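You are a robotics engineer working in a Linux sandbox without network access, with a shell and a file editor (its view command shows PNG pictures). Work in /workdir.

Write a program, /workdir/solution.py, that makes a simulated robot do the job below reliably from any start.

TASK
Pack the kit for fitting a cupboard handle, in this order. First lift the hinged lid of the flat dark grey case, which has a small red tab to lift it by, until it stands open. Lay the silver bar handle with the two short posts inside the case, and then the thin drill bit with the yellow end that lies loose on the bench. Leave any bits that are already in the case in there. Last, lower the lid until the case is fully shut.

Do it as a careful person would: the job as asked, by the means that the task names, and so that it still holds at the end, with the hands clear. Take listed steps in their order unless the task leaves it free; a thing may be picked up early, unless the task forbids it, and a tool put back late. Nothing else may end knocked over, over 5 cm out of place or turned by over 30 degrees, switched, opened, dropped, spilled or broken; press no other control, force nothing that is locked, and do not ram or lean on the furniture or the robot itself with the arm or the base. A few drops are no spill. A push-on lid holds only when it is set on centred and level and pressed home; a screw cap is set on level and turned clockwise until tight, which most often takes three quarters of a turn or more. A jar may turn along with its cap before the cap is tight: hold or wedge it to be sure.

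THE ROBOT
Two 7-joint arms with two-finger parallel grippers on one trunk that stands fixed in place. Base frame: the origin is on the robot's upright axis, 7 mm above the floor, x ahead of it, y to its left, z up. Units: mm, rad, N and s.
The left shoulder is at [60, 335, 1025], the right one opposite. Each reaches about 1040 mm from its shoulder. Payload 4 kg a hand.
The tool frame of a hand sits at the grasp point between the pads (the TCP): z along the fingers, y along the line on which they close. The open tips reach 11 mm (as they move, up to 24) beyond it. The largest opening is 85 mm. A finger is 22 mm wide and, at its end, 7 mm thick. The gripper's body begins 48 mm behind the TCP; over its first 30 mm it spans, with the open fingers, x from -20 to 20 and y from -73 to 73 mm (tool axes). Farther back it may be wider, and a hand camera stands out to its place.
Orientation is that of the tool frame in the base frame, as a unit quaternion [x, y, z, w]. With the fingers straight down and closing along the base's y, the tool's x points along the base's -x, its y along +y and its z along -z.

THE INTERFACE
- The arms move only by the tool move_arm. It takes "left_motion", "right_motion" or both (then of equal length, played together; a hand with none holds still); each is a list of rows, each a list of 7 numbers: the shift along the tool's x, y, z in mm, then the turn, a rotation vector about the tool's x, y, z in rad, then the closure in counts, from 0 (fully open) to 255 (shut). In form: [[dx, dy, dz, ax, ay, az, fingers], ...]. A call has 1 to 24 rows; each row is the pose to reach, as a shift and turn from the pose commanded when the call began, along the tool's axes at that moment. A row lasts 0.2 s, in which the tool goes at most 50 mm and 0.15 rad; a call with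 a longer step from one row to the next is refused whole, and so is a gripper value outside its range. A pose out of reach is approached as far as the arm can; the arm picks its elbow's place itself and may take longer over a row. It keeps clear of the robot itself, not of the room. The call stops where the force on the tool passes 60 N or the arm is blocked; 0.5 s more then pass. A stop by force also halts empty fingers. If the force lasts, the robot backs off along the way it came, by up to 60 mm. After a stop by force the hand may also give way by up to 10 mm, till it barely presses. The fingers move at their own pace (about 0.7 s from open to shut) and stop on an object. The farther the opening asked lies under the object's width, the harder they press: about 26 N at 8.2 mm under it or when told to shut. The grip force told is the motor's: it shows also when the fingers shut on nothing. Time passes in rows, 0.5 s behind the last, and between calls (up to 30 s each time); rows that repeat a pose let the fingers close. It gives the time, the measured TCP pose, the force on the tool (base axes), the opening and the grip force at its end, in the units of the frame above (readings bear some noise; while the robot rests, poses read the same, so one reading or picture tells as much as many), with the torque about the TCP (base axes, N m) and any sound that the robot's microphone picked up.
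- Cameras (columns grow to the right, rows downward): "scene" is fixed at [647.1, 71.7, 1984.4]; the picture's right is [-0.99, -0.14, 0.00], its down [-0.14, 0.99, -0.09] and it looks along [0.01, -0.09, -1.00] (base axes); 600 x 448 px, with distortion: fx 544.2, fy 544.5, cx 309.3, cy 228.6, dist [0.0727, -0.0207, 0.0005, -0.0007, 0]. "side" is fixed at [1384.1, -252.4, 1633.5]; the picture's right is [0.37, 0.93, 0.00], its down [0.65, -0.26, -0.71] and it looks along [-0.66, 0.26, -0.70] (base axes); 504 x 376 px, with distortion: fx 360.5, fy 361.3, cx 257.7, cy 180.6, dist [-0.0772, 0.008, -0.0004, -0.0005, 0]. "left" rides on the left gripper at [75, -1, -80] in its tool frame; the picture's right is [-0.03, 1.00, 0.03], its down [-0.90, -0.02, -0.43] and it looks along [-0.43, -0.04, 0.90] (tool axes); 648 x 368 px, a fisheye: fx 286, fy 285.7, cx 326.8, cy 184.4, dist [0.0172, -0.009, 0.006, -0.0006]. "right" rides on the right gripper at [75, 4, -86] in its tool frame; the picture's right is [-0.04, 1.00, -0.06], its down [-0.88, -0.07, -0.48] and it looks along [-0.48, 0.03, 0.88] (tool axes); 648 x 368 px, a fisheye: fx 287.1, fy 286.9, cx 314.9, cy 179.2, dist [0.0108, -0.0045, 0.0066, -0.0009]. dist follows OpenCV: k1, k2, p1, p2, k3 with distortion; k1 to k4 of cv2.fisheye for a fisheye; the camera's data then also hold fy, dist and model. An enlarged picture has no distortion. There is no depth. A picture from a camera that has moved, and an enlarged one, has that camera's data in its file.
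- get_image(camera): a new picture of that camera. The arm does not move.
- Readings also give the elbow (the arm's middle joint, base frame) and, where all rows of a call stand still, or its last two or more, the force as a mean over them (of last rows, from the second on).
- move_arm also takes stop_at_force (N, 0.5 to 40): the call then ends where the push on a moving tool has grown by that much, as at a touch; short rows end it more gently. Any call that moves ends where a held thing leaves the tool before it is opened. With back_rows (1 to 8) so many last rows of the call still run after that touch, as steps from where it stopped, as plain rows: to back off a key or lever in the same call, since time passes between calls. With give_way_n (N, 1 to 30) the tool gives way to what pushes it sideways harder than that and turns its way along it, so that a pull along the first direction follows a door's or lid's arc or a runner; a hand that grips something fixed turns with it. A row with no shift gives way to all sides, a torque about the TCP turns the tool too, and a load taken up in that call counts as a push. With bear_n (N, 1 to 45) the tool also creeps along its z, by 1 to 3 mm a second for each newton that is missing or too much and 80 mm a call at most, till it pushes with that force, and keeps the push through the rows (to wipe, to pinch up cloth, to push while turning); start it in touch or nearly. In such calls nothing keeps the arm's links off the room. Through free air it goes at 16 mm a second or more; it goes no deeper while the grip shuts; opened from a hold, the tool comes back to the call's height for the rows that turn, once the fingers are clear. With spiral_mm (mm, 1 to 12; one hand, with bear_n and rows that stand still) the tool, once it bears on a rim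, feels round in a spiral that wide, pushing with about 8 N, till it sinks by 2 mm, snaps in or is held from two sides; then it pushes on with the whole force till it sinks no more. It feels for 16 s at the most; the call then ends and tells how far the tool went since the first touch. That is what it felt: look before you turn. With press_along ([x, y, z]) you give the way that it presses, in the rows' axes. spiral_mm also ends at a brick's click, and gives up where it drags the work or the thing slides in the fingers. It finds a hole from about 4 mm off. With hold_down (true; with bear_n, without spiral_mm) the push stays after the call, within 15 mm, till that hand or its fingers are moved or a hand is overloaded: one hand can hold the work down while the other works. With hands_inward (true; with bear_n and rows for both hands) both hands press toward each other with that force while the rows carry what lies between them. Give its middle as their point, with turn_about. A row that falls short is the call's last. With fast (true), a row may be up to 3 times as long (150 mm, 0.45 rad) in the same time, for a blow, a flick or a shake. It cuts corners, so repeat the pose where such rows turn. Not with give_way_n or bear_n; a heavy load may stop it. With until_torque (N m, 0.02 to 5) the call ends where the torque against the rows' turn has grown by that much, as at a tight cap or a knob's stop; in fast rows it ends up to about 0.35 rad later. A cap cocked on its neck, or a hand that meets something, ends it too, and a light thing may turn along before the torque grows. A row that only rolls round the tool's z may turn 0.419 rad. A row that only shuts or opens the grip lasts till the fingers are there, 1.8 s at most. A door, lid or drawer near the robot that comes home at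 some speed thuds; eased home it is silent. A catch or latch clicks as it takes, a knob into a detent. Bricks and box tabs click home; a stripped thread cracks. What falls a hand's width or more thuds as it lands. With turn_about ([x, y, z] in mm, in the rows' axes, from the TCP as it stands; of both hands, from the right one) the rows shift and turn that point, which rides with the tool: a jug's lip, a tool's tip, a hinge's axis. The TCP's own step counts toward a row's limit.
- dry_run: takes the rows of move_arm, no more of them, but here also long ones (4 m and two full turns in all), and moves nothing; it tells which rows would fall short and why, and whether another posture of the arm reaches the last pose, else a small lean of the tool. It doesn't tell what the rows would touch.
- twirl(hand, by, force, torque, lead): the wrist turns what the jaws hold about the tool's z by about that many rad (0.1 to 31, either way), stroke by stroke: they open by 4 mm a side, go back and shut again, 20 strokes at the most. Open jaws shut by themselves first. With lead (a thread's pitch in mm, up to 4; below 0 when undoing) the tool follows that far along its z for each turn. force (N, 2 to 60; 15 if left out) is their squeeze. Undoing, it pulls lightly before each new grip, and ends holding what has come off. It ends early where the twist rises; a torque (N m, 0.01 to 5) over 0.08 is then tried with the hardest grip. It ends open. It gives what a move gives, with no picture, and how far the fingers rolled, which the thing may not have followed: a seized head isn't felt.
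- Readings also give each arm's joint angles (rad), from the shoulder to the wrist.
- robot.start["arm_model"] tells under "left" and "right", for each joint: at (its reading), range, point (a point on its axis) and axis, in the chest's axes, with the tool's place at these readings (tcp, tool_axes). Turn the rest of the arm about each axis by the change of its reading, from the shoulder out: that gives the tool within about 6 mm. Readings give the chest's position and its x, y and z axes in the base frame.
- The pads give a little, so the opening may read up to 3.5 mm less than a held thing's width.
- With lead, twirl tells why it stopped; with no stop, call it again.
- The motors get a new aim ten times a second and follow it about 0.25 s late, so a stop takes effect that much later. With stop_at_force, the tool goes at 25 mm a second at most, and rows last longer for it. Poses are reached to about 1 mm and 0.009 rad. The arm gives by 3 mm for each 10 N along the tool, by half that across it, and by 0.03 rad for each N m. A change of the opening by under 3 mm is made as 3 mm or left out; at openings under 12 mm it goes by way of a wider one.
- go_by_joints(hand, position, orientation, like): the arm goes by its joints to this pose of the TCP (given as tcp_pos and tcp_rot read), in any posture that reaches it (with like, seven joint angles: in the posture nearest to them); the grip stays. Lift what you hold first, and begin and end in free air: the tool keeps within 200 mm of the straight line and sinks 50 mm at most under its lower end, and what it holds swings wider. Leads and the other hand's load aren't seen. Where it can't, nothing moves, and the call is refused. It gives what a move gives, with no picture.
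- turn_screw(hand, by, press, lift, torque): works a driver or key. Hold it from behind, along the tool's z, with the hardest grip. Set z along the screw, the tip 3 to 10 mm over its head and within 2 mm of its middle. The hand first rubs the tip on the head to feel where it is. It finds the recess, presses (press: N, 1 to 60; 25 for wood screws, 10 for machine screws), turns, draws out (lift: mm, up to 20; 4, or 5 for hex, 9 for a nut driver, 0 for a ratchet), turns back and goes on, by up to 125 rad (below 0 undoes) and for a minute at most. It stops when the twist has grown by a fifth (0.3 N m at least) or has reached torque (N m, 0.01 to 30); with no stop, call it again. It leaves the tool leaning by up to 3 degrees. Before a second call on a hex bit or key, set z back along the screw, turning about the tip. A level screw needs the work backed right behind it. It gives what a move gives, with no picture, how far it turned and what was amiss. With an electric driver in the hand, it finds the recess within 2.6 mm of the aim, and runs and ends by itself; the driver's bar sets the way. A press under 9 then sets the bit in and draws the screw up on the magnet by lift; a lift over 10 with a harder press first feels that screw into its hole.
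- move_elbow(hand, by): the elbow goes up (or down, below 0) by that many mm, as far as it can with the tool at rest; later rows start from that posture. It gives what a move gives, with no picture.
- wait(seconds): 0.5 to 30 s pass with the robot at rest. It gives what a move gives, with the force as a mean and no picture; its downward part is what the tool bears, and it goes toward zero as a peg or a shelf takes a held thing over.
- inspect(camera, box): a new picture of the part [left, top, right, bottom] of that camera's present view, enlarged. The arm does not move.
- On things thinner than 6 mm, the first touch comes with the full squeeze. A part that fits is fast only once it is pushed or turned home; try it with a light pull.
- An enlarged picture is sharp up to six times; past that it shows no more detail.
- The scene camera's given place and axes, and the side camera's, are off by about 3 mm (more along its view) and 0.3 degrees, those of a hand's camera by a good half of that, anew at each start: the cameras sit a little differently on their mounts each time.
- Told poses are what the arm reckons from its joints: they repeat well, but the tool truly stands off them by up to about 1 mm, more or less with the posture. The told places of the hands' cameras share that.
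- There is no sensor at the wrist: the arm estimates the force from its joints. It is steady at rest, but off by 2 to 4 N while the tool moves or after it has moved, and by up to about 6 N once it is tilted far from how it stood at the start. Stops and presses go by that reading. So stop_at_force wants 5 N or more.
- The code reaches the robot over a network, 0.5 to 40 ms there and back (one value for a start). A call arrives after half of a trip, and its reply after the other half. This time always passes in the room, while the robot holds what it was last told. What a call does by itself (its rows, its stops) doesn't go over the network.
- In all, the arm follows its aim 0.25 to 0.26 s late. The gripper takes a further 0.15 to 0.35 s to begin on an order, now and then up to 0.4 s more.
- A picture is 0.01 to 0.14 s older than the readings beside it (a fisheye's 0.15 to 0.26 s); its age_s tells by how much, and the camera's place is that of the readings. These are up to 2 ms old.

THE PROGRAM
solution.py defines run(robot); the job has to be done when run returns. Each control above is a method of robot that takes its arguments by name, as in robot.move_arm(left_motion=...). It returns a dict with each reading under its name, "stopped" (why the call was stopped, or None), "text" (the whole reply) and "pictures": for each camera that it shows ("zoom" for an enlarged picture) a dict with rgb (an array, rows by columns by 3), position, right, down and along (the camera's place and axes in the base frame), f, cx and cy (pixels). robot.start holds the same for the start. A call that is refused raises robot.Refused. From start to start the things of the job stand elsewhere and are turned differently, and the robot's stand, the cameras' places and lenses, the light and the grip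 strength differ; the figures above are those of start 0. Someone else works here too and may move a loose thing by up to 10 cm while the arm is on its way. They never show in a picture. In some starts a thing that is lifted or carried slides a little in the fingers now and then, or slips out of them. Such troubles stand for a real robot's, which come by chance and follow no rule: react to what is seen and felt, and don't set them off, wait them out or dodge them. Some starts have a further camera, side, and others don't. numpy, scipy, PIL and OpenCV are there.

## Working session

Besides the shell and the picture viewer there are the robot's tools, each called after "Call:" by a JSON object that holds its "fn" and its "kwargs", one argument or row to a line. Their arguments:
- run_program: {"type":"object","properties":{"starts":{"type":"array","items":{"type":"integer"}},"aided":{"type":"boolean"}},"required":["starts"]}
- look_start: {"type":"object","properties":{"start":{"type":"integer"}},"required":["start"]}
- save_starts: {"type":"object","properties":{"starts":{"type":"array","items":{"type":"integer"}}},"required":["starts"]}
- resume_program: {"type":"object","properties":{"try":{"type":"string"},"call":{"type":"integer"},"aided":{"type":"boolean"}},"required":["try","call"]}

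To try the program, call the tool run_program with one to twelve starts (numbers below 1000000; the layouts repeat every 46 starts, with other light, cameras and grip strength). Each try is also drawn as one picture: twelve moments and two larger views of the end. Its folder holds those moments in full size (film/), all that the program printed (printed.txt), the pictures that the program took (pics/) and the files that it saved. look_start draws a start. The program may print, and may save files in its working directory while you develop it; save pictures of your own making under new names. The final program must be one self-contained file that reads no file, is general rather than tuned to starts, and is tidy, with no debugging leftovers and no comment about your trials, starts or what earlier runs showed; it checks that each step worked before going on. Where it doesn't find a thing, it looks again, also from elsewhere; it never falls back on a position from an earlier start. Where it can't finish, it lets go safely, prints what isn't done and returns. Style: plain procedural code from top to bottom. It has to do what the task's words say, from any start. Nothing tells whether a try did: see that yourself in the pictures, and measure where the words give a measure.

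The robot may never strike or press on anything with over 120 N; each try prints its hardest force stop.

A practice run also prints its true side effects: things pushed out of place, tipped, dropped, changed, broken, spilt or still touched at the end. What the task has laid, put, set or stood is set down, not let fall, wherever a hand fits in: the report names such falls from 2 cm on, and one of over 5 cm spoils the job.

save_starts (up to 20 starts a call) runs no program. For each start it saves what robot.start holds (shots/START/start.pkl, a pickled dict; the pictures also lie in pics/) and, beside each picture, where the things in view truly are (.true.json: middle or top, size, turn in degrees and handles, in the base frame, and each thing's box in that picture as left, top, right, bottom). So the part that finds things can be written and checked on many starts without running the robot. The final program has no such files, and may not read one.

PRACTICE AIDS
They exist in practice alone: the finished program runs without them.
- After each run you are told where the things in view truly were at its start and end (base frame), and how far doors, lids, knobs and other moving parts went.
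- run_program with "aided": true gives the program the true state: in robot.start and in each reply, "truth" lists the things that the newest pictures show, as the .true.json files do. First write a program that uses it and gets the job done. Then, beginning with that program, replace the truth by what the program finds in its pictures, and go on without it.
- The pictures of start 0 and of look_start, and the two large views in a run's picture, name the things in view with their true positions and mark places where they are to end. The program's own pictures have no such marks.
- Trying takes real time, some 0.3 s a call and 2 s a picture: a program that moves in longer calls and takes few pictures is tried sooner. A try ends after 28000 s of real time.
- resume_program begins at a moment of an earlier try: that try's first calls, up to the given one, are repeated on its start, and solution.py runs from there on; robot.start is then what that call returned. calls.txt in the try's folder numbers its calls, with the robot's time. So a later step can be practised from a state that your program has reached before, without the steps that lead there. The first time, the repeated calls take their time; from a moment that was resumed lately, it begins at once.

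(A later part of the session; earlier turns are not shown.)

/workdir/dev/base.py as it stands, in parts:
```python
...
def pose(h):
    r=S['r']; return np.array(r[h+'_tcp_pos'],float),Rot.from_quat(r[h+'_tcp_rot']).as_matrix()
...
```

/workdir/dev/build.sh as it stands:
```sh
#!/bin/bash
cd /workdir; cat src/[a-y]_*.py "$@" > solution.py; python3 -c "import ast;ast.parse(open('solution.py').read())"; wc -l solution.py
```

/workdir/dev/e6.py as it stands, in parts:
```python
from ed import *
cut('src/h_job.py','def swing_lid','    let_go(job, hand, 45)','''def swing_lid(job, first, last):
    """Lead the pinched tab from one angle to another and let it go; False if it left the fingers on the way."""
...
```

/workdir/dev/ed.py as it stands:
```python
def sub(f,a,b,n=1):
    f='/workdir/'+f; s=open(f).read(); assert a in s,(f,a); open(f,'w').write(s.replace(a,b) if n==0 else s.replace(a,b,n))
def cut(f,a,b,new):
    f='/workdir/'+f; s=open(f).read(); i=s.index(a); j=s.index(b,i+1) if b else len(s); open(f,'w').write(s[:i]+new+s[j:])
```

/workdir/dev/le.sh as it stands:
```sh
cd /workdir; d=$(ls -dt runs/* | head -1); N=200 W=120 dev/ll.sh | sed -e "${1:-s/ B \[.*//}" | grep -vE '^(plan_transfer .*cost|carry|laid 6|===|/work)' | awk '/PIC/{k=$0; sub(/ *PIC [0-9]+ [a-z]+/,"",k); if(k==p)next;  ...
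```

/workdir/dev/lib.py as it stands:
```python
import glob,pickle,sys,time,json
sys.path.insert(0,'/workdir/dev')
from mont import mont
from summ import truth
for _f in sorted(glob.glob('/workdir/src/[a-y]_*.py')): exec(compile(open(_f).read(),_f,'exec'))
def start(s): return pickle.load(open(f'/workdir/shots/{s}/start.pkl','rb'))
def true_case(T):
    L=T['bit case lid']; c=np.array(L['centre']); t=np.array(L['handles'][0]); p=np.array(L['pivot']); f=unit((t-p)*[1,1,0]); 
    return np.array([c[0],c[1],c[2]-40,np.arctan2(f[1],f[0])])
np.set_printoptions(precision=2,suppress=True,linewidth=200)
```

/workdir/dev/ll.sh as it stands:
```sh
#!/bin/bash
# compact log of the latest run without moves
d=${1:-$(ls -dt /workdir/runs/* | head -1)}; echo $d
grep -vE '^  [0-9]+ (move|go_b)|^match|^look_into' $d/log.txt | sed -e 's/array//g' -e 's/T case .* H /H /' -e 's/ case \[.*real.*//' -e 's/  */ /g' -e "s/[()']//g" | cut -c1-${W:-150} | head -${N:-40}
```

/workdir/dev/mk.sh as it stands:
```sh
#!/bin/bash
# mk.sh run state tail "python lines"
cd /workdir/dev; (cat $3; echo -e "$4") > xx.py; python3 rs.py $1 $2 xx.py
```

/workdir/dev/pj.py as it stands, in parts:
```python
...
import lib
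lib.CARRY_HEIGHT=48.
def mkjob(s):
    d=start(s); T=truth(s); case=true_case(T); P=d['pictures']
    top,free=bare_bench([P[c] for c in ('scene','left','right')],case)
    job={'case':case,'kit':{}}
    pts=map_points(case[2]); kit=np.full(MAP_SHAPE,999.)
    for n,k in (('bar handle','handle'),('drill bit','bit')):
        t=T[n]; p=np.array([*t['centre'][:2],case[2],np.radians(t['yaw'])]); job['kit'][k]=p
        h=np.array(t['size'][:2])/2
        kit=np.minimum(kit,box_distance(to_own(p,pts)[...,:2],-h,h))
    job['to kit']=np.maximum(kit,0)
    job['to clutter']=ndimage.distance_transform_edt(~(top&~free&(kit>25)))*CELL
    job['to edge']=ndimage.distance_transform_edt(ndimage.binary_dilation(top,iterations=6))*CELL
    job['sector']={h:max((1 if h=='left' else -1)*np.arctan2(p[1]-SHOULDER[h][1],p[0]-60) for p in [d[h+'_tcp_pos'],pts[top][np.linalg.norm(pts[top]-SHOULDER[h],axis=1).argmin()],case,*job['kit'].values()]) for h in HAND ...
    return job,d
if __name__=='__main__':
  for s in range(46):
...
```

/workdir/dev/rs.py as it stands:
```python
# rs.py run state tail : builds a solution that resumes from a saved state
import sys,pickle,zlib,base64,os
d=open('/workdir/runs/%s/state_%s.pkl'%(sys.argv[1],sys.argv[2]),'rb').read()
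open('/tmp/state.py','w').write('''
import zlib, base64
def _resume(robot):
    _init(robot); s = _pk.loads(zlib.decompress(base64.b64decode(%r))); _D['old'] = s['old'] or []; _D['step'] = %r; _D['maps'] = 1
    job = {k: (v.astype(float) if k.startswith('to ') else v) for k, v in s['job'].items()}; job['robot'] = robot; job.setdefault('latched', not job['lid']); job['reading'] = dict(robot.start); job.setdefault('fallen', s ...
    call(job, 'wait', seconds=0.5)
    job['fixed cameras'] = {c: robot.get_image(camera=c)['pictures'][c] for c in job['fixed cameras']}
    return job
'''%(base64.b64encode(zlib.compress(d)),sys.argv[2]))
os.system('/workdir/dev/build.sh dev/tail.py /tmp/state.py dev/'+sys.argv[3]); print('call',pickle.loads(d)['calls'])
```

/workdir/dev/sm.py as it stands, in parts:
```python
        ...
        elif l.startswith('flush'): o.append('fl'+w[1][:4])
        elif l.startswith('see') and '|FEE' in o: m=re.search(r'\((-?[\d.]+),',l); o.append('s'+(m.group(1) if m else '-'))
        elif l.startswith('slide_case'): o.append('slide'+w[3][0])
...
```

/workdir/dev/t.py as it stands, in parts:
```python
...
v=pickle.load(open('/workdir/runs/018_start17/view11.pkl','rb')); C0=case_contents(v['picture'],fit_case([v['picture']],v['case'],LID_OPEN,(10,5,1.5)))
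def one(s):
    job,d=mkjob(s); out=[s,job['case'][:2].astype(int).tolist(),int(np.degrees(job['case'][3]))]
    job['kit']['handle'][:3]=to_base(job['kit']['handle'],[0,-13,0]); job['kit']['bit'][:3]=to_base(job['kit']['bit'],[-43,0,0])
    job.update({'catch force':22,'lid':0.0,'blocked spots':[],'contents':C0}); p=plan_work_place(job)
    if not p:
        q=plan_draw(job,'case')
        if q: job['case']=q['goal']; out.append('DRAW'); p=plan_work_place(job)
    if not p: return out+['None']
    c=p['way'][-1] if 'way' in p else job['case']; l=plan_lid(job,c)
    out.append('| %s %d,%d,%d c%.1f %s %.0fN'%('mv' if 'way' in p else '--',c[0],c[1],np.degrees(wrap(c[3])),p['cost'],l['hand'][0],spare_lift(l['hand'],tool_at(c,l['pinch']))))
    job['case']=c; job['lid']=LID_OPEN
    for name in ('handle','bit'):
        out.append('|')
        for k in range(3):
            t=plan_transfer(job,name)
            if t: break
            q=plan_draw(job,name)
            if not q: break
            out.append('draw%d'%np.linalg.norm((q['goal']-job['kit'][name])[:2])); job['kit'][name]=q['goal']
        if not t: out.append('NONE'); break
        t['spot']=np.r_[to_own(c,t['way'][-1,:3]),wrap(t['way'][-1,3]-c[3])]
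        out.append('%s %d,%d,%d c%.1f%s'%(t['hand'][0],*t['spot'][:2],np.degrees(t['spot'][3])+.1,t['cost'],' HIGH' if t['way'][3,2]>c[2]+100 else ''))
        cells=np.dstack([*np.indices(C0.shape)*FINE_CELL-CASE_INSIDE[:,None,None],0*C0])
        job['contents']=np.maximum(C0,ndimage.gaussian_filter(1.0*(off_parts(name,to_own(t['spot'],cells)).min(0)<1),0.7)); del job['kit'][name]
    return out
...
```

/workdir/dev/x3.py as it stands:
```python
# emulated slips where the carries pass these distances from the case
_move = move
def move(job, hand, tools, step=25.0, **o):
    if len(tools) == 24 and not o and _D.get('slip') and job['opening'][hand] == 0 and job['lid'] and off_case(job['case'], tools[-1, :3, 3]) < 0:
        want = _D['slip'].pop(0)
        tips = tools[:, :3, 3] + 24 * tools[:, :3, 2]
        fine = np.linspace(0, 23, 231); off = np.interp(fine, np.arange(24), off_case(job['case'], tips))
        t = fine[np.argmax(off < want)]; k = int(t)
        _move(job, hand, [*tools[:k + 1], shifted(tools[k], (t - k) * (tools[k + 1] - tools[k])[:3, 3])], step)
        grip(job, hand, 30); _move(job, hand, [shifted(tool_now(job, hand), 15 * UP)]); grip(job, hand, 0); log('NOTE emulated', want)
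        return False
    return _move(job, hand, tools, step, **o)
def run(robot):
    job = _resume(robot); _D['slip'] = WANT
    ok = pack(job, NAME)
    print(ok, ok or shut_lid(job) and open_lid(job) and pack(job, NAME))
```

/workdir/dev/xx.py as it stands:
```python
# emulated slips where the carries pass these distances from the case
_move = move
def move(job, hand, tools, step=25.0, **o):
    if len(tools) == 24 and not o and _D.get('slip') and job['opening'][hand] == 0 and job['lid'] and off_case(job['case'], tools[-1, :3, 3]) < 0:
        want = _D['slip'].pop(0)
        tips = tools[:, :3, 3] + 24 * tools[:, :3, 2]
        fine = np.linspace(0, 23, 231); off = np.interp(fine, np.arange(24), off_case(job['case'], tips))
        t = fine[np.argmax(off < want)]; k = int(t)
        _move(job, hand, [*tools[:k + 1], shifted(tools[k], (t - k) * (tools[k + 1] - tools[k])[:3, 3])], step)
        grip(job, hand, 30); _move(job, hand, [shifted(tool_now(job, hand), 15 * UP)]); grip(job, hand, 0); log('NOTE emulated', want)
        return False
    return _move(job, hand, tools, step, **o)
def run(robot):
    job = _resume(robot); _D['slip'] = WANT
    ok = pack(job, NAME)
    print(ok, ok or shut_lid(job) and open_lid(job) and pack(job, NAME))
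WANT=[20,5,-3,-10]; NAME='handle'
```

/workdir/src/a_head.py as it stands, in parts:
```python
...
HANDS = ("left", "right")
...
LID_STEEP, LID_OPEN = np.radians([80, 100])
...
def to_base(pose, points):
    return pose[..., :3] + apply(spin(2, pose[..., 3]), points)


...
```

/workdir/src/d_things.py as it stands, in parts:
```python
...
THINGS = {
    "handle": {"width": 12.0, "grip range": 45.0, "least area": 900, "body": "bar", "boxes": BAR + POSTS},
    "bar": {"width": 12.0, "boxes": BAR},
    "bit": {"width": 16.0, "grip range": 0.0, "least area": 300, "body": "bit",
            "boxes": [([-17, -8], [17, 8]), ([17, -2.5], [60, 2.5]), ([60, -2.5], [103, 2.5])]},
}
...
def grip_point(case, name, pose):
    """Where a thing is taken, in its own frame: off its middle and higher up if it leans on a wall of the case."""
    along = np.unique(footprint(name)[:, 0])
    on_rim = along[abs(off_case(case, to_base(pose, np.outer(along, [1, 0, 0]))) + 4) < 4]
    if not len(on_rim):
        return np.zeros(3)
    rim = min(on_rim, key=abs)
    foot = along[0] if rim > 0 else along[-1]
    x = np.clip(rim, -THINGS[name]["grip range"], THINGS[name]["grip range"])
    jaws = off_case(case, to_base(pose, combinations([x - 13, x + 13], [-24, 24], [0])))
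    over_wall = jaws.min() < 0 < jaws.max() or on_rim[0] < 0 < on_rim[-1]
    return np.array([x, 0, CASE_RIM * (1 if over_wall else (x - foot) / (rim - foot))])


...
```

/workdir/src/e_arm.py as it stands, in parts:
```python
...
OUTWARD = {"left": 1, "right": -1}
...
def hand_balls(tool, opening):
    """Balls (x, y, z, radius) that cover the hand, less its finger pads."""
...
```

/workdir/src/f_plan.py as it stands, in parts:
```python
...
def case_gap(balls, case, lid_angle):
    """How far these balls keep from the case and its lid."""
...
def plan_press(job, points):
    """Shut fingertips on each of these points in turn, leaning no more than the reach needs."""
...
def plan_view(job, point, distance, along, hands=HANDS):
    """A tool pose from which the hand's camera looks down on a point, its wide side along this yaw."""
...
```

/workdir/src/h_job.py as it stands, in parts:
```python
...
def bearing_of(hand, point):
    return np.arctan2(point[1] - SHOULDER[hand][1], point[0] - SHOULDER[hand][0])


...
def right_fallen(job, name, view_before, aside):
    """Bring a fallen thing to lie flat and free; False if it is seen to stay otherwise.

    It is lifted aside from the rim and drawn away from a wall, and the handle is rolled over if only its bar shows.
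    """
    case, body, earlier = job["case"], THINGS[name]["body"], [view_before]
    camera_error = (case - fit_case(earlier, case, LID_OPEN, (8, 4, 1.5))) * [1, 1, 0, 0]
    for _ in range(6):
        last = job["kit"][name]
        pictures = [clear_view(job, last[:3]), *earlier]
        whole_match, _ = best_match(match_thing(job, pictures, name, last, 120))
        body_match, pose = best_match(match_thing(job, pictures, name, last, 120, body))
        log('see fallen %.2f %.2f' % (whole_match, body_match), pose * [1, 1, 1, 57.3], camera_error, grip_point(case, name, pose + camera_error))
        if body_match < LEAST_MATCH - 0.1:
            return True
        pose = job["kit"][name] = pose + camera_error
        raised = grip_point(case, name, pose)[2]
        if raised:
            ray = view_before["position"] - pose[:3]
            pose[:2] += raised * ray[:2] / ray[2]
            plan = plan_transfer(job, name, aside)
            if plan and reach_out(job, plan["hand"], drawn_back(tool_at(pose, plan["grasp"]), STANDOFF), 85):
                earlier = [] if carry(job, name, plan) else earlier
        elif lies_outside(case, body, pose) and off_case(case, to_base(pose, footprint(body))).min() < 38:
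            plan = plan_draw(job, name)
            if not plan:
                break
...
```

```bash
cd /workdir/dev; python3 - <<'E'
from ed import *
sub('dev/pj.py','lib.CARRY_HEIGHT=48.\n','')
sub('dev/pj.py',"    return job,d\n","    job['rest']={h:np.median([0,bearing_of(h,d[h+'_tcp_pos']),OUTWARD[h]*job['sector'][h]]) for h in HANDS}; job['out']=set()\n    return job,d\n")
sub('dev/t.py',"def one(s):","import os\nif os.environ.get('OLD'): lib.arm_gap=lambda job,hand,tools,o: case_gap(hand_balls(tools,o),job['case'],job['lid'])\ndef one(s):")
sub('dev/t.py',"    job['case']=c; job['lid']=LID_OPEN\n","    out.append('p%d'%np.degrees(np.arctan2(-l['pinch'][0,2],-l['pinch'][2,2]))); out.append('feel' if not plan_press(job,to_base(job['case'],[[0,0,44]])) else '')\n    job['case']=c; job['lid']=LID_OPEN; out.append('v%.1f'%plan_view(job,c[:3],170,c[3]+np.pi/2)['cost'])\n")
E
timeout 280 python3 t.py > t_new.txt; OLD=1 timeout 280 python3 t.py > t_old.txt; cut -d'|' -f1- t_new.txt | sed 's/\[[^]]*\] -\?[0-9]*//'; diff t_old.txt t_new.txt | grep '^<'
```

```text
0  | mv 590,122,-93 c15.4 l 20N p-35  v1.6 | draw300 r 51,-8,90 c4.6 | r 21,91,-104 c3.8
1  | mv 554,216,-84 c3.8 l 27N p-35  v1.6 | r 51,-8,90 c3.9 | l 20,92,-104 c3.9
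2  | mv 530,67,-104 c6.5 l 22N p-25  v1.4 | draw40 r 51,-7,90 c4.1 | r -2,95,-89 c1.8
3  | mv 553,230,-86 c12.3 l 27N p-25  v1.5 | draw100 r 51,-7,90 c3.8 | l -2,95,-89 c2.6
4  | mv 531,168,-63 c5.0 l 27N p-35  v1.7 | l 51,-7,90 c3.9 | l -3,95,-89 c2.3
5  | mv 542,108,-94 c5.1 l 24N p-35  v1.5 | r 51,-8,90 c3.9 | r -3,96,-89 c2.1
6  | mv 599,102,-81 c7.4 l 18N p-35  v1.5 | r 50,-8,90 c6.0 | r -2,95,-89 c2.7
7  | mv 577,234,-88 c6.0 l 25N p-35  v1.7 | r 50,-7,90 c4.2 | l -2,96,-89 c2.0
8  | mv 562,216,-88 c5.2 l 26N p-35  v1.5 | r 51,-7,90 c3.3 | l -3,96,-89 c2.0
9  | mv 517,144,-59 c11.6 l 26N p-25  v1.7 | draw140 r 51,-7,90 c3.9 | l -3,95,-89 c2.3
10  | mv 548,183,-100 c5.0 l 27N p-25  v1.3 | r 51,-8,90 c4.3 | l -2,95,-89 c1.9
11  | mv 564,121,-93 c14.6 l 22N p-35  v1.5 | draw80 l 51,-8,90 c4.7 | r -2,96,-89 c2.3
12  | mv 569,114,-92 c14.2 l 22N p-35  v1.6 | draw159 r 50,-8,90 c3.7 | l -2,96,-89 c2.5
13  | mv 520,135,-92 c5.8 l 28N p-35  v1.5 | r 50,-7,90 c4.2 | l -2,95,-89 c2.1
14  DRAW | mv 552,269,-98 c11.9 l 29N p-25  v1.6 | draw220 l 50,-7,90 c4.6 | l -3,96,-89 c1.8
15  | mv 598,70,-86 c7.5 l 17N p-35  v1.5 | draw80 r 51,-7,90 c3.9 | r -2,95,-89 c3.2
16  | mv 554,127,-101 c5.1 l 24N p-35  v1.4 | l 50,-7,90 c5.0 | r -2,95,-89 c3.0
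17  | mv 571,106,-92 c4.4 l 21N p-35  v1.6 | r 51,-8,90 c4.1 | l -2,95,-89 c2.7
18  | mv 542,221,-90 c4.4 l 28N p-25  v1.5 | r 50,-7,90 c4.3 | l -3,96,-89 c2.1
19  | mv 516,122,-97 c4.9 l 28N p-35  v1.4 | r 51,-8,90 c4.0 | l -2,96,-89 c2.0
20  | mv 552,265,-73 c4.9 l 29N p-35  v1.6 | r 50,-8,90 c3.8 | l -2,95,-89 c2.2
21  | mv 585,136,-86 c6.2 l 21N p-35  v1.6 | r 50,-8,90 c4.2 | l -3,96,-89 c2.0
22  | mv 539,146,-90 c4.7 l 26N p-35  v1.5 | r 50,-7,90 c3.7 | r -2,95,-89 c2.9
23  | mv 516,202,-94 c4.6 l 31N p-25  v1.4 | r 51,-8,90 c4.2 | l -2,95,-89 c2.0
24  | mv 399,-507,63 c8.7 r 52N p-25  v1.6 | r 50,-7,90 c5.6 | r -3,96,-89 c5.5
25  | mv 543,330,-94 c12.0 l 31N p-25  v1.6 | draw200 l 51,-7,90 c3.7 | l -2,96,-89 c1.8
26  | mv 527,101,-54 c13.7 l 22N p-25  v1.6 | draw120 r 50,-8,90 c3.6 | l -3,96,-89 c2.4
27  DRAW | mv 523,111,-69 c4.6 l 26N p-35  v1.7 | r 51,-8,90 c3.5 | l -2,96,-89 c2.3
28  | mv 579,162,-90 c14.9 l 22N p-35  v1.6 | draw79 l 50,-7,90 c4.9 | l -2,95,-89 c2.9
29  | mv 544,227,-98 c4.6 l 29N p-25  v1.3 | r 51,-7,90 c4.5 | l -3,95,-89 c2.0
30  | mv 563,-119,108 c8.0 r 22N p-25  v1.3 | r 50,-8,90 c13.9 HIGH | l -2,96,-89 c2.7
31  | mv 535,133,-93 c6.8 l 26N p-35  v1.5 | r 51,-7,90 c3.9 | l -3,96,-89 c2.0
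32  | mv 543,190,-88 c3.7 l 28N p-35  v1.5 | r 51,-7,90 c3.9 | l -2,95,-89 c2.1
33  | mv 562,185,-93 c5.3 l 25N p-35  v1.5 | r 51,-7,90 c4.1 | l -3,96,-89 c2.3
34  | mv 575,120,-101 c8.6 l 21N p-35  v1.4 | r 51,-8,90 c5.8 | r -3,96,-89 c2.7
35  | mv 559,204,-97 c5.3 l 26N p-25  v1.4 | r 51,-8,90 c3.7 | l -2,96,-89 c2.5
36  | mv 534,119,-66 c5.0 l 25N p-35  v1.7 | r 51,-7,90 c3.5 | l -3,95,-89 c2.0
37  | mv 597,147,-98 c6.7 l 20N p-35  v1.5 | r 50,-7,90 c3.8 | r -2,96,-89 c3.1
38  | mv 583,195,-89 c8.1 l 23N p-35  v1.5 | r 51,-8,90 c4.6 | l 0,-96,90 c5.0
39  | mv 540,240,-93 c3.9 l 30N p-25  v1.4 | l 51,-7,90 c4.4 | l -3,96,-89 c2.8
40  DRAW None
41  | mv 565,97,-96 c5.9 l 21N p-35  v1.5 | r 51,-7,90 c3.6 | r -2,96,-89 c2.1
42  | mv 582,145,-99 c7.7 l 21N p-35  v1.4 | r 50,-7,90 c3.7 | r -3,96,-89 c3.1
43  DRAW | mv 603,165,-86 c16.4 l 20N p-35  v1.6 | draw100 r 50,-7,90 c4.4 | l -2,95,-89 c2.0
44  | mv 544,212,-93 c4.8 l 29N p-35  v1.4 | l 51,-7,90 c5.6 | l -2,95,-89 c2.7
45  | mv 602,220,-70 c6.0 l 21N p-35  v1.5 | r 51,-7,90 c6.0 | l -2,96,-89 c2.2
< 1 [698, 96] 0 | mv 554,216,-84 c3.8 l 27N p-35  v1.6 | l 51,-8,90 c3.9 | l -2,96,-89 c3.3
< 8 [658, 216] 43 | mv 562,216,-88 c5.2 l 26N p-35  v1.5 | l 51,-7,90 c3.3 | l -3,96,-89 c2.0
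```

```bash
cd /workdir/dev; sed -i 's/| cut -c1-100; tail/| grep -vE "^see [a-z]+ \\[(-|0\\.[0-3]|\\])" | cut -c1-100 | head -40; tail/' le.sh; ./mk.sh 034_start29 handle x3.py "WANT=[25,12,2,-5,-14]; NAME='handle'"
```

```text
1701 solution.py
call 61
```

Call:
{"fn": "resume_program", "kwargs": {
  "try": "034_start29",
  "call": 61,
  "aided": true
}}

```text
start 29: the program ran to its end; ended at 579 s after 208 calls; force stops 0; side effects: bit case was pushed out of place; picture: runs/046_start29/film.png
truly, at the start (base frame, mm): bit case lid middle [664.0, 275.0, 893.0], turned to -0.0 degrees (shut 0.0, open 100.0); bar handle middle [797.0, 23.0, 859.0], turned -16.0 degrees; bit case top [666.0, 275.0, 857.0], turned -69.0 degrees; drill bit middle [593.0, -16.0, 861.0], turned 135.0 degrees; bit case middle [666.0, 275.0, 871.0], turned -69.0 degrees
truly, at the end (base frame, mm): bit case lid middle [554.0, 231.0, 900.0], turned to 4.7 degrees (shut 0.0, open 100.0); bar handle middle [556.0, 162.0, 895.0], turned 169.0 degrees; bit case top [554.0, 233.0, 857.0], turned -9.0 degrees; drill bit middle [593.0, -16.0, 861.0], turned 135.0 degrees; drill bit middle [574.0, 282.0, 865.0], turned -9.0 degrees; bit case middle [554.0, 233.0, 871.0], turned -9.0 degrees
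truly, parts that move: bit case lid turns from 0 (shut) to 100 (open) degrees: -0 at the start, -0 to 100 on the way, 4.7 at the end
False False
```

```bash
/workdir/dev/le.sh; cd /workdir/dev; ./mk.sh 034_start35 handle x3.py "WANT=[20,5,-3,-10]; NAME='handle'"
```

```text
 PIC 1 scene H [793.6 11. 853. -16. ] [853.0, 866.0]
see handle [0.94, [793.4, 12.5, 853.1, 344.2], 0.29, [746.4, 101.8, 853.1, 85. ]]
laid 46.08515552455583 [ 0.3 -0.1 -0.1]
 PIC 3 scene H [794.6 14. 853. -16. ] [853.0, 866.0]
see fallen 0.45 0.68 [794.7 27.3 853.1 164.1] [ 2. -11.1 0. -0. ] [0. 0. 0.]
draw_along [] -> False
shows 0.0
see handle [0.91, [793.1, 27.6, 853.1, 344.1], 0.33, [806.7, 25.1, 853.1, 347.5]]
see handle [0.93, [794.9, 14.7, 853.1, 344.4], 0.28, [748.2, 104.3, 853.1, 84.4]]
NOTE emulated 25
 PIC 8 scene H [650.4 63.8 853. -12. ] [853.0, 866.0]
see fallen 0.88 0.85 [656.3 101.1 853.1 168. ] [ 1.9 -11.4 0. -0. ] [0. 0. 0.]
plan_draw [handle] {cost: 2.44, hand: left, tools: [-0.0, 0.0, -1.0], goal: [538.3, 89.7, 853.1, 168
draw_along [] -> True
 PIC 9 scene H [531.2 63.8 853. -13. ] [853.0, 866.0]
see fallen 0.88 0.86 [537.2 101.2 853.1 167.9] [ 1.9 -11.4 0. -0. ] [0. 0. 0.]
shows 4.0
see handle [1.05, [537.3, 101.1, 853.1, 167.9], 0.32, [523.9, 106.6, 853.1, 173.5]]
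see handle [0.86, [539.7, 89.2, 853.1, 166.8], 0.18, [573.6, 83.4, 853.1, 161.6]]
NOTE emulated 12
 PIC 14 scene H [558.8 117.8 850. 60. ] [850.0, 922.0]
see fallen 0.60 0.63 [533. 146.3 853.1 64.1] [ 1. -9.3 0. -0. ] [20. 0. 36.]
laid -39.30000000000007 [-0.7 -0.5 0.7]
 PIC 15 scene H [552.6 123.2 853. 168. ] [853.0, 866.0]
see fallen 0.89 0.89 [547.7 110.7 853.1 168.5] [ 1. -9.3 0. -0. ] [0. 0. 0.]
plan_draw [handle] {cost: 1.35, hand: left, tools: [-0.0, 0.0, -1.0], goal: [577. , 73.1, 853.1, 168
draw_along [] -> True
 PIC 16 scene H [581.8 95.2 853. 167. ] [853.0, 866.0]
see fallen 0.89 0.85 [576.3 83.4 853.1 167.8] [ 1. -9.3 0. -0. ] [0. 0. 0.]
shows 0.0
see handle [0.9, [576.9, 83.3, 853.1, 347.7], 0.21, [551.2, 88.2, 853.1, 341.8]]
see handle [0.91, [575.5, 74.4, 853.1, 347. ], 0.23, [455.7, 88.8, 853.1, 1.6]]
NOTE emulated 2
 PIC 21 scene H [558.2 171.3 889. 170. ] [889.0, 902.0]
see fallen 0.74 0.71 [545.9 156. 853.1 171.8] [ 1.6 -9.9 0. -0. ] [0. 0. 0.]
shows 224.0
lid seen 100 0.9522224
take_standing_tab [] -> True
pressed 12.600000000000023 11.699999999999932
pressed 12.100000000000023 11.600000000000023
False False
1701 solution.py
call 62
```

Call:
{"fn": "resume_program", "kwargs": {
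  "try": "034_start35",
  "call": 62,
  "aided": true
}}

```text
start 35: the program ran to its end; ended at 355 s after 107 calls; force stops 0; side effects: bit case was pushed out of place; picture: runs/047_start35/film.png
truly, at the start (base frame, mm): bit case lid middle [847.0, 276.0, 889.0], turned to -0.0 degrees (shut 0.0, open 100.0); bar handle middle [643.0, -105.0, 855.0], turned -91.0 degrees; bit case top [849.0, 276.0, 853.0], turned -80.0 degrees; drill bit middle [474.0, -54.0, 857.0], turned -78.0 degrees
truly, at the end (base frame, mm): bit case lid middle [546.0, 296.0, 975.0], turned to 99.0 degrees (shut 0.0, open 100.0); bar handle middle [530.0, 152.0, 859.0], turned 175.0 degrees; bit case top [538.0, 206.0, 853.0], turned -5.0 degrees; drill bit middle [474.0, -54.0, 857.0], turned -78.0 degrees; drill bit middle [531.0, 225.0, 860.0], turned -5.0 degrees; drill bit middle [554.0, 258.0, 860.0], turned -5.0 degrees; drill bit middle [548.0, 188.0, 860.0], turned -5.0 degrees; bit case middle [538.0, 206.0, 867.0], turned -5.0 degrees
truly, parts that move: bit case lid turns from 0 (shut) to 100 (open) degrees: -0 at the start, -0 to 99 on the way, 99 at the end
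True True
```

```bash
/workdir/dev/le.sh
```

```text
 PIC 1 scene H [ 629.5 -104.8 849. -91. ] [849.0, 861.0]
see handle [0.77, [ 631.1, -100.1, 848.7, 268.5], 0.21, [631.8, -68.3, 848.7, 88.2]]
NOTE emulated 20
 PIC 3 scene H [535.3 52. 849. -16. ] [849.0, 861.0]
see fallen 0.93 0.89 [545.1 80.6 848.7 164.3] [-5.3 -0.3 0. 0. ] [0. 0. 0.]
plan_draw [handle] {cost: 0.33, hand: left, tools: [-0.0, 0.0, -1.0], goal: [511.5, 52. , 848.7, 164
draw_along [] -> True
 PIC 4 scene H [504.8 24.2 849. -18. ] [849.0, 861.0]
see fallen 0.92 0.88 [516.3 52. 848.7 162. ] [-5.3 -0.3 0. 0. ] [0. 0. 0.]
shows 0.0
see handle [1.07, [516.2, 52.4, 848.7, 162.2], 0.23, [544.9, 44. , 848.7, 155.6]]
see handle [0.87, [513.9, 50. , 848.7, 162.2], 0.13, [476.6, -60.5, 848.7, 97.1]]
NOTE emulated 5
 PIC 9 scene H [541.4 114.2 849. 122. ] [849.0, 919.0]
see fallen 0.66 0.68 [517.6 102.1 848.7 125.7] [-1.7 0.8 0. -0. ] [35. 0. 36.]
laid -39.49981223197267 [-0.6 1.6 1.8]
 PIC 10 scene H [528.4 79.8 849. 161. ] [849.0, 861.0]
see fallen 0.91 0.87 [523.4 57.5 848.7 160.8] [-1.7 0.8 0. -0. ] [0. 0. 0.]
shows 0.0
see handle [0.92, [522.7, 58. , 848.7, 340.9], 0.26, [523.8, 27.1, 848.7, 203.5]]
see handle [0.88, [518.9, 56.1, 848.7, 340.6], 0.27, [520.6, 15. , 848.7, 209.8]]
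NOTE emulated -3
 PIC 15 scene H [531.2 165.4 853. 175. ] [853.0, 865.0]
see fallen 0.88 0.90 [531.1 139.6 848.7 174.9] [-1.7 0.7 0. -0. ] [0. 0. 0.]
shows 1200.0
True True
```

```bash
cd /workdir/dev; python3 - <<'E'
from ed import *
sub('src/d_things.py','+ 4) < 4]','+ 4) < 11]')
sub('src/d_things.py','if it leans on a wall','if it may lean on a wall')
sub('src/h_job.py','case, body, earlier = job["case"], THINGS[name]["body"], [view_before]','case, body, earlier, tried = job["case"], THINGS[name]["body"], [view_before], np.inf')
sub('src/h_job.py','''        if raised:
''','''        if raised and np.linalg.norm(pose[:2] - tried) > 5:
            tried = pose[:2].copy()
''')
E
./mk.sh 034_start29 handle x3.py "WANT=[2,-1,2,-5,-14]; NAME='handle'"
```

```text
1702 solution.py
call 61
```

Call:
{"fn": "resume_program", "kwargs": {
  "try": "034_start29",
  "call": 61,
  "aided": true
}}

```text
start 29: the program ran to its end; ended at 660 s after 243 calls; force stops 0; side effects: bit case was pushed out of place; picture: runs/048_start29/film.png
truly, at the start (base frame, mm): bit case lid middle [664.0, 275.0, 893.0], turned to -0.0 degrees (shut 0.0, open 100.0); bar handle middle [797.0, 23.0, 859.0], turned -16.0 degrees; bit case top [666.0, 275.0, 857.0], turned -69.0 degrees; drill bit middle [593.0, -16.0, 861.0], turned 135.0 degrees; bit case middle [666.0, 275.0, 871.0], turned -69.0 degrees
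truly, at the end (base frame, mm): bit case lid middle [566.0, 319.0, 979.0], turned to 99.1 degrees (shut 0.0, open 100.0); bar handle middle [555.0, 175.0, 863.0], turned 171.0 degrees; bit case top [553.0, 230.0, 857.0], turned -8.0 degrees; drill bit middle [593.0, -16.0, 861.0], turned 135.0 degrees; drill bit middle [546.0, 248.0, 864.0], turned -8.0 degrees; drill bit middle [571.0, 279.0, 865.0], turned -8.0 degrees; drill bit middle [561.0, 211.0, 864.0], turned -8.0 degrees; bit case middle [553.0, 230.0, 871.0], turned -8.0 degrees
truly, parts that move: bit case lid turns from 0 (shut) to 100 (open) degrees: -0 at the start, -0 to 99.1 on the way, 99.1 at the end
True True
```

```bash
/workdir/dev/le.sh; cd /workdir/dev; ./mk.sh 034_start39 bit x3.py "WANT=[30,10,-2,-10,-25]; NAME='bit'"
```

```text
 PIC 1 scene H [793.6 11. 853. -16. ] [853.0, 866.0]
see handle [0.95, [794.2, 12.8, 853.1, 344.2], 0.28, [746.5, 101.9, 853.1, 84.6]]
laid 41.18515552455585 [-1.4 0. 0.3]
 PIC 3 scene H [793.6 13. 853. -16. ] [853.0, 866.0]
see fallen 0.51 0.57 [793.4 27.2 853.1 163.6] [ 2.1 -11.1 0. -0. ] [0. 0. 0.]
shows 4.0
see handle [0.91, [792.1, 27. , 853.1, 344.1], 0.32, [805.6, 24.6, 853.1, 347.5]]
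see handle [0.95, [793.7, 14. , 853.1, 343.9], 0.28, [746.2, 104.1, 853.1, 85. ]]
NOTE emulated 2
 PIC 8 scene H [605.6 139.7 889. -11. ] [889.0, 902.0]
see fallen 0.72 0.68 [598. 149.6 853.1 170.9] [ 1.1 -9.5 0. -0. ] [ 0. 0. 36.]
laid -33.655730341407434 [ 0. -0.6 3. ]
 PIC 9 scene H [793.6 26. 853. -16. ] [853.0, 866.0]
see fallen 0.90 0.86 [791.9 40.2 853.1 164.2] [ 1.1 -9.5 0. -0. ] [0. 0. 0.]
shows 0.0
see handle [0.91, [791.6, 40.3, 853.1, 344.2], 0.19, [816.4, 32.7, 853.1, 350.3]]
see handle [0.98, [793.7, 28. , 853.1, 344.6], 0.24, [749.2, 111.4, 853.1, 77.7]]
NOTE emulated -1
 PIC 14 scene H [606.6 143.7 888. -11. ] [888.0, 902.0]
see fallen 0.66 0.63 [599.4 158.2 853.1 165.5] [ 1.2 -9.6 0. -0. ] [ 0. 0. 36.]
laid -34.81484447544415 [-0.7 0.9 0.7]
 PIC 15 scene H [794.6 38. 853. -16. ] [853.0, 866.0]
see fallen 0.89 0.85 [792.3 51.5 853.1 163.4] [ 1.2 -9.6 0. -0. ] [0. 0. 0.]
shows 8.0
see handle [0.9, [792.2, 51.9, 853.1, 343.8], 0.2, [766.3, 58.7, 853.1, 338. ]]
see handle [0.96, [793.6, 39. , 853.1, 344.1], 0.29, [747.9, 127. , 853.1, 81.6]]
NOTE emulated 2
 PIC 20 scene H [622.6 136.7 889. -11. ] [889.0, 902.0]
see fallen 0.69 0.68 [615.4 147. 853.1 170.4] [ 1.2 -9.3 0. -0. ] [ 0. 0. 36.]
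laid -38.714844475444124 [-0.8 -0.8 1.2]
 PIC 21 scene H [793.3 51. 853. -17. ] [853.0, 866.0]
see fallen 0.89 0.85 [791.7 64.6 853.1 163.7] [ 1.2 -9.3 0. -0. ] [0. 0. 0.]
shows 0.0
see handle [0.9, [791.4, 65. , 853.1, 343.7], 0.19, [766.6, 71.9, 853.1, 337.6]]
see handle [0.95, [793.1, 53.2, 853.1, 343.7], 0.25, [748.9, 137.5, 853.1, 77.9]]
laid 42.08515552455583 [-1. -1.1 0. ]
 PIC 26 scene H [777.6 -1. 853. -16. ] [853.0, 866.0]
see fallen 0.74 0.84 [783.2 37.7 853.1 163.1] [ 0.6 -8.6 0. -0. ] [0. 0. 0.]
shows 4.0
see handle [1.04, [783. , 37.5, 853.1, 163.5], 0.2, [757.3, 46.4, 853.1, 169.8]]
True True
1702 solution.py
call 75
```

Call:
{"fn": "resume_program", "kwargs": {
  "try": "034_start39",
  "call": 75,
  "aided": true
}}

```text
start 39: the program ran to its end; ended at 582 s after 221 calls; force stops 0; side effects: bit case was pushed out of place; picture: runs/049_start39/film.png
truly, at the start (base frame, mm): bit case lid middle [540.0, 408.0, 890.0], turned to -0.0 degrees (shut 0.0, open 100.0); bar handle middle [770.0, 84.0, 856.0], turned -87.0 degrees; bit case top [540.0, 410.0, 854.0], turned -16.0 degrees; drill bit middle [565.0, -158.0, 858.0], turned 4.0 degrees; bit case middle [540.0, 410.0, 868.0], turned -16.0 degrees
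truly, at the end (base frame, mm): bit case lid middle [540.0, 343.0, 976.0], turned to 98.6 degrees (shut 0.0, open 100.0); bar handle middle [530.0, 216.0, 860.0], turned -2.0 degrees; bit case top [539.0, 253.0, 854.0], turned -1.0 degrees; drill bit middle [599.0, 189.0, 862.0], turned 178.0 degrees; try square middle [826.0, 542.0, 856.0], turned -27.0 degrees
truly, parts that move: bit case lid turns from 0 (shut) to 100 (open) degrees: -0 at the start, -0 to 100 on the way, 98.6 at the end
False False
```

```bash
/workdir/dev/le.sh 's/ H \[.* B / B /'
```

```text
 PIC 1 scene B [ 522.1 -161. 850. 4. ]
see bit [1.02, [ 518.9, -160. , 849.7, 3.9], 0.31, [ 606.5, -154.3, 849.7, 183.8]]
NOTE emulated 30
 PIC 3 scene B [ 621.9 133.3 850. -162. ]
see fallen 0.86 0.86 [621.1 125.8 849.7 198.1] [ 1.4 9.2 0. -0. ] [0. 0. 0.]
plan_draw [bit] {cost: 0.33, hand: left, tools: [-0.0, 0.0, -1.0], goal: [612.2, 96.3, 849.7, 198.1]
draw_along [] -> True
 PIC 4 scene B [ 613.1 94.6 850. -163. ]
see fallen 0.90 0.90 [612.3 88.1 849.7 198.2] [ 1.4 9.2 0. -0. ] [0. 0. 0.]
shows 0.0
see bit [1.06, [612.3, 88.4, 849.7, 198.3], -0.3, [603.7, 53. , 849.7, 174.6]]
see bit [1.01, [613. , 93.9, 849.7, 197.6], 0.29, [533. , 68.7, 849.7, 17.3]]
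NOTE emulated 10
 PIC 9 scene B [633.9 138.7 850. 177. ]
see fallen 0.63 0.63 [632.4 131.6 849.7 177.2] [ 1.6 9.9 0. -0. ] [0. 0. 0.]
plan_draw [bit] {cost: 0.4, hand: left, tools: [-0.0, 0.0, -1.0], goal: [604. , 89.5, 849.7, 177.2]}
draw_along [] -> True
 PIC 10 scene B [603.9 86. 850. 176. ]
see fallen 0.83 0.83 [603.6 79.6 849.7 177.5] [ 1.6 9.9 0. -0. ] [0. 0. 0.]
shows 0.0
see bit [1.08, [602.8, 79.6, 849.7, 177.3], -0.33, [594.5, 115.6, 849.7, 34.2]]
see bit [1.0, [602.9, 85.6, 849.7, 176.8], 0.29, [518. , 90.7, 849.7, 356.3]]
NOTE emulated -2
 PIC 15 scene B [642.9 175.7 854. 177. ]
see fallen 0.41 0.41 [643.2 169.3 849.7 176.3] [0.5 9.8 0. 0. ] [-0. 0. 36.]
shows 172.0
see bit [0.46, [ 508.6, -227.5, 849.7, 231.6], -0.01, [ 530.3, -226.1, 849.7, 174. ]]
lid seen 99 0.88666934
take_standing_tab [] -> True
pressed 4.300000000000068 0.10000000000002274
flush 0.3000000000000682
press_lid [] -> True
plan_work_place [] {cost: 1.38} 1.3s
 PIC 37 left B [639.9 179.7 854. 177. ]
check_case [left] -> True
take_shut_tab [left] -> True
lift 0.0 push 0.0 [0. 0. 0.] [0. 0. 0.] [0. 0. 0.]
lift 0.4 push 4.6 [ 1.3 -1.4 -0.5] [1.1 3.1 0.9] [-1. -4.6 1.3]
lift 1.6 push 9.4 [ 2.2 -1.8 -1.3] [ 1.7 3.1 -0.1] [-1.8 -9.4 1.9]
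lift -1.0 push 12.5 [ 2.3 -2. -0.8] [ 1.8 3. -0.8] [ -0.6 -12.5 2.4]
False False
```

```bash
cd /workdir; sed -i 's/"least area": 900/"least area": 600/; s/"least area": 300/"least area": 120/' src/d_things.py; python3 - <<'E'
import sys; sys.path.insert(0,'dev')
from ed import *
sub('dev/sm.py',"        elif l.startswith('see') and","        elif l.startswith('see fallen'): o.append('fallen'+w[2]+'/'+w[3])\n        elif l.startswith('see') and")
E
dev/build.sh dev/tail.py
```

```text
1677 solution.py
```

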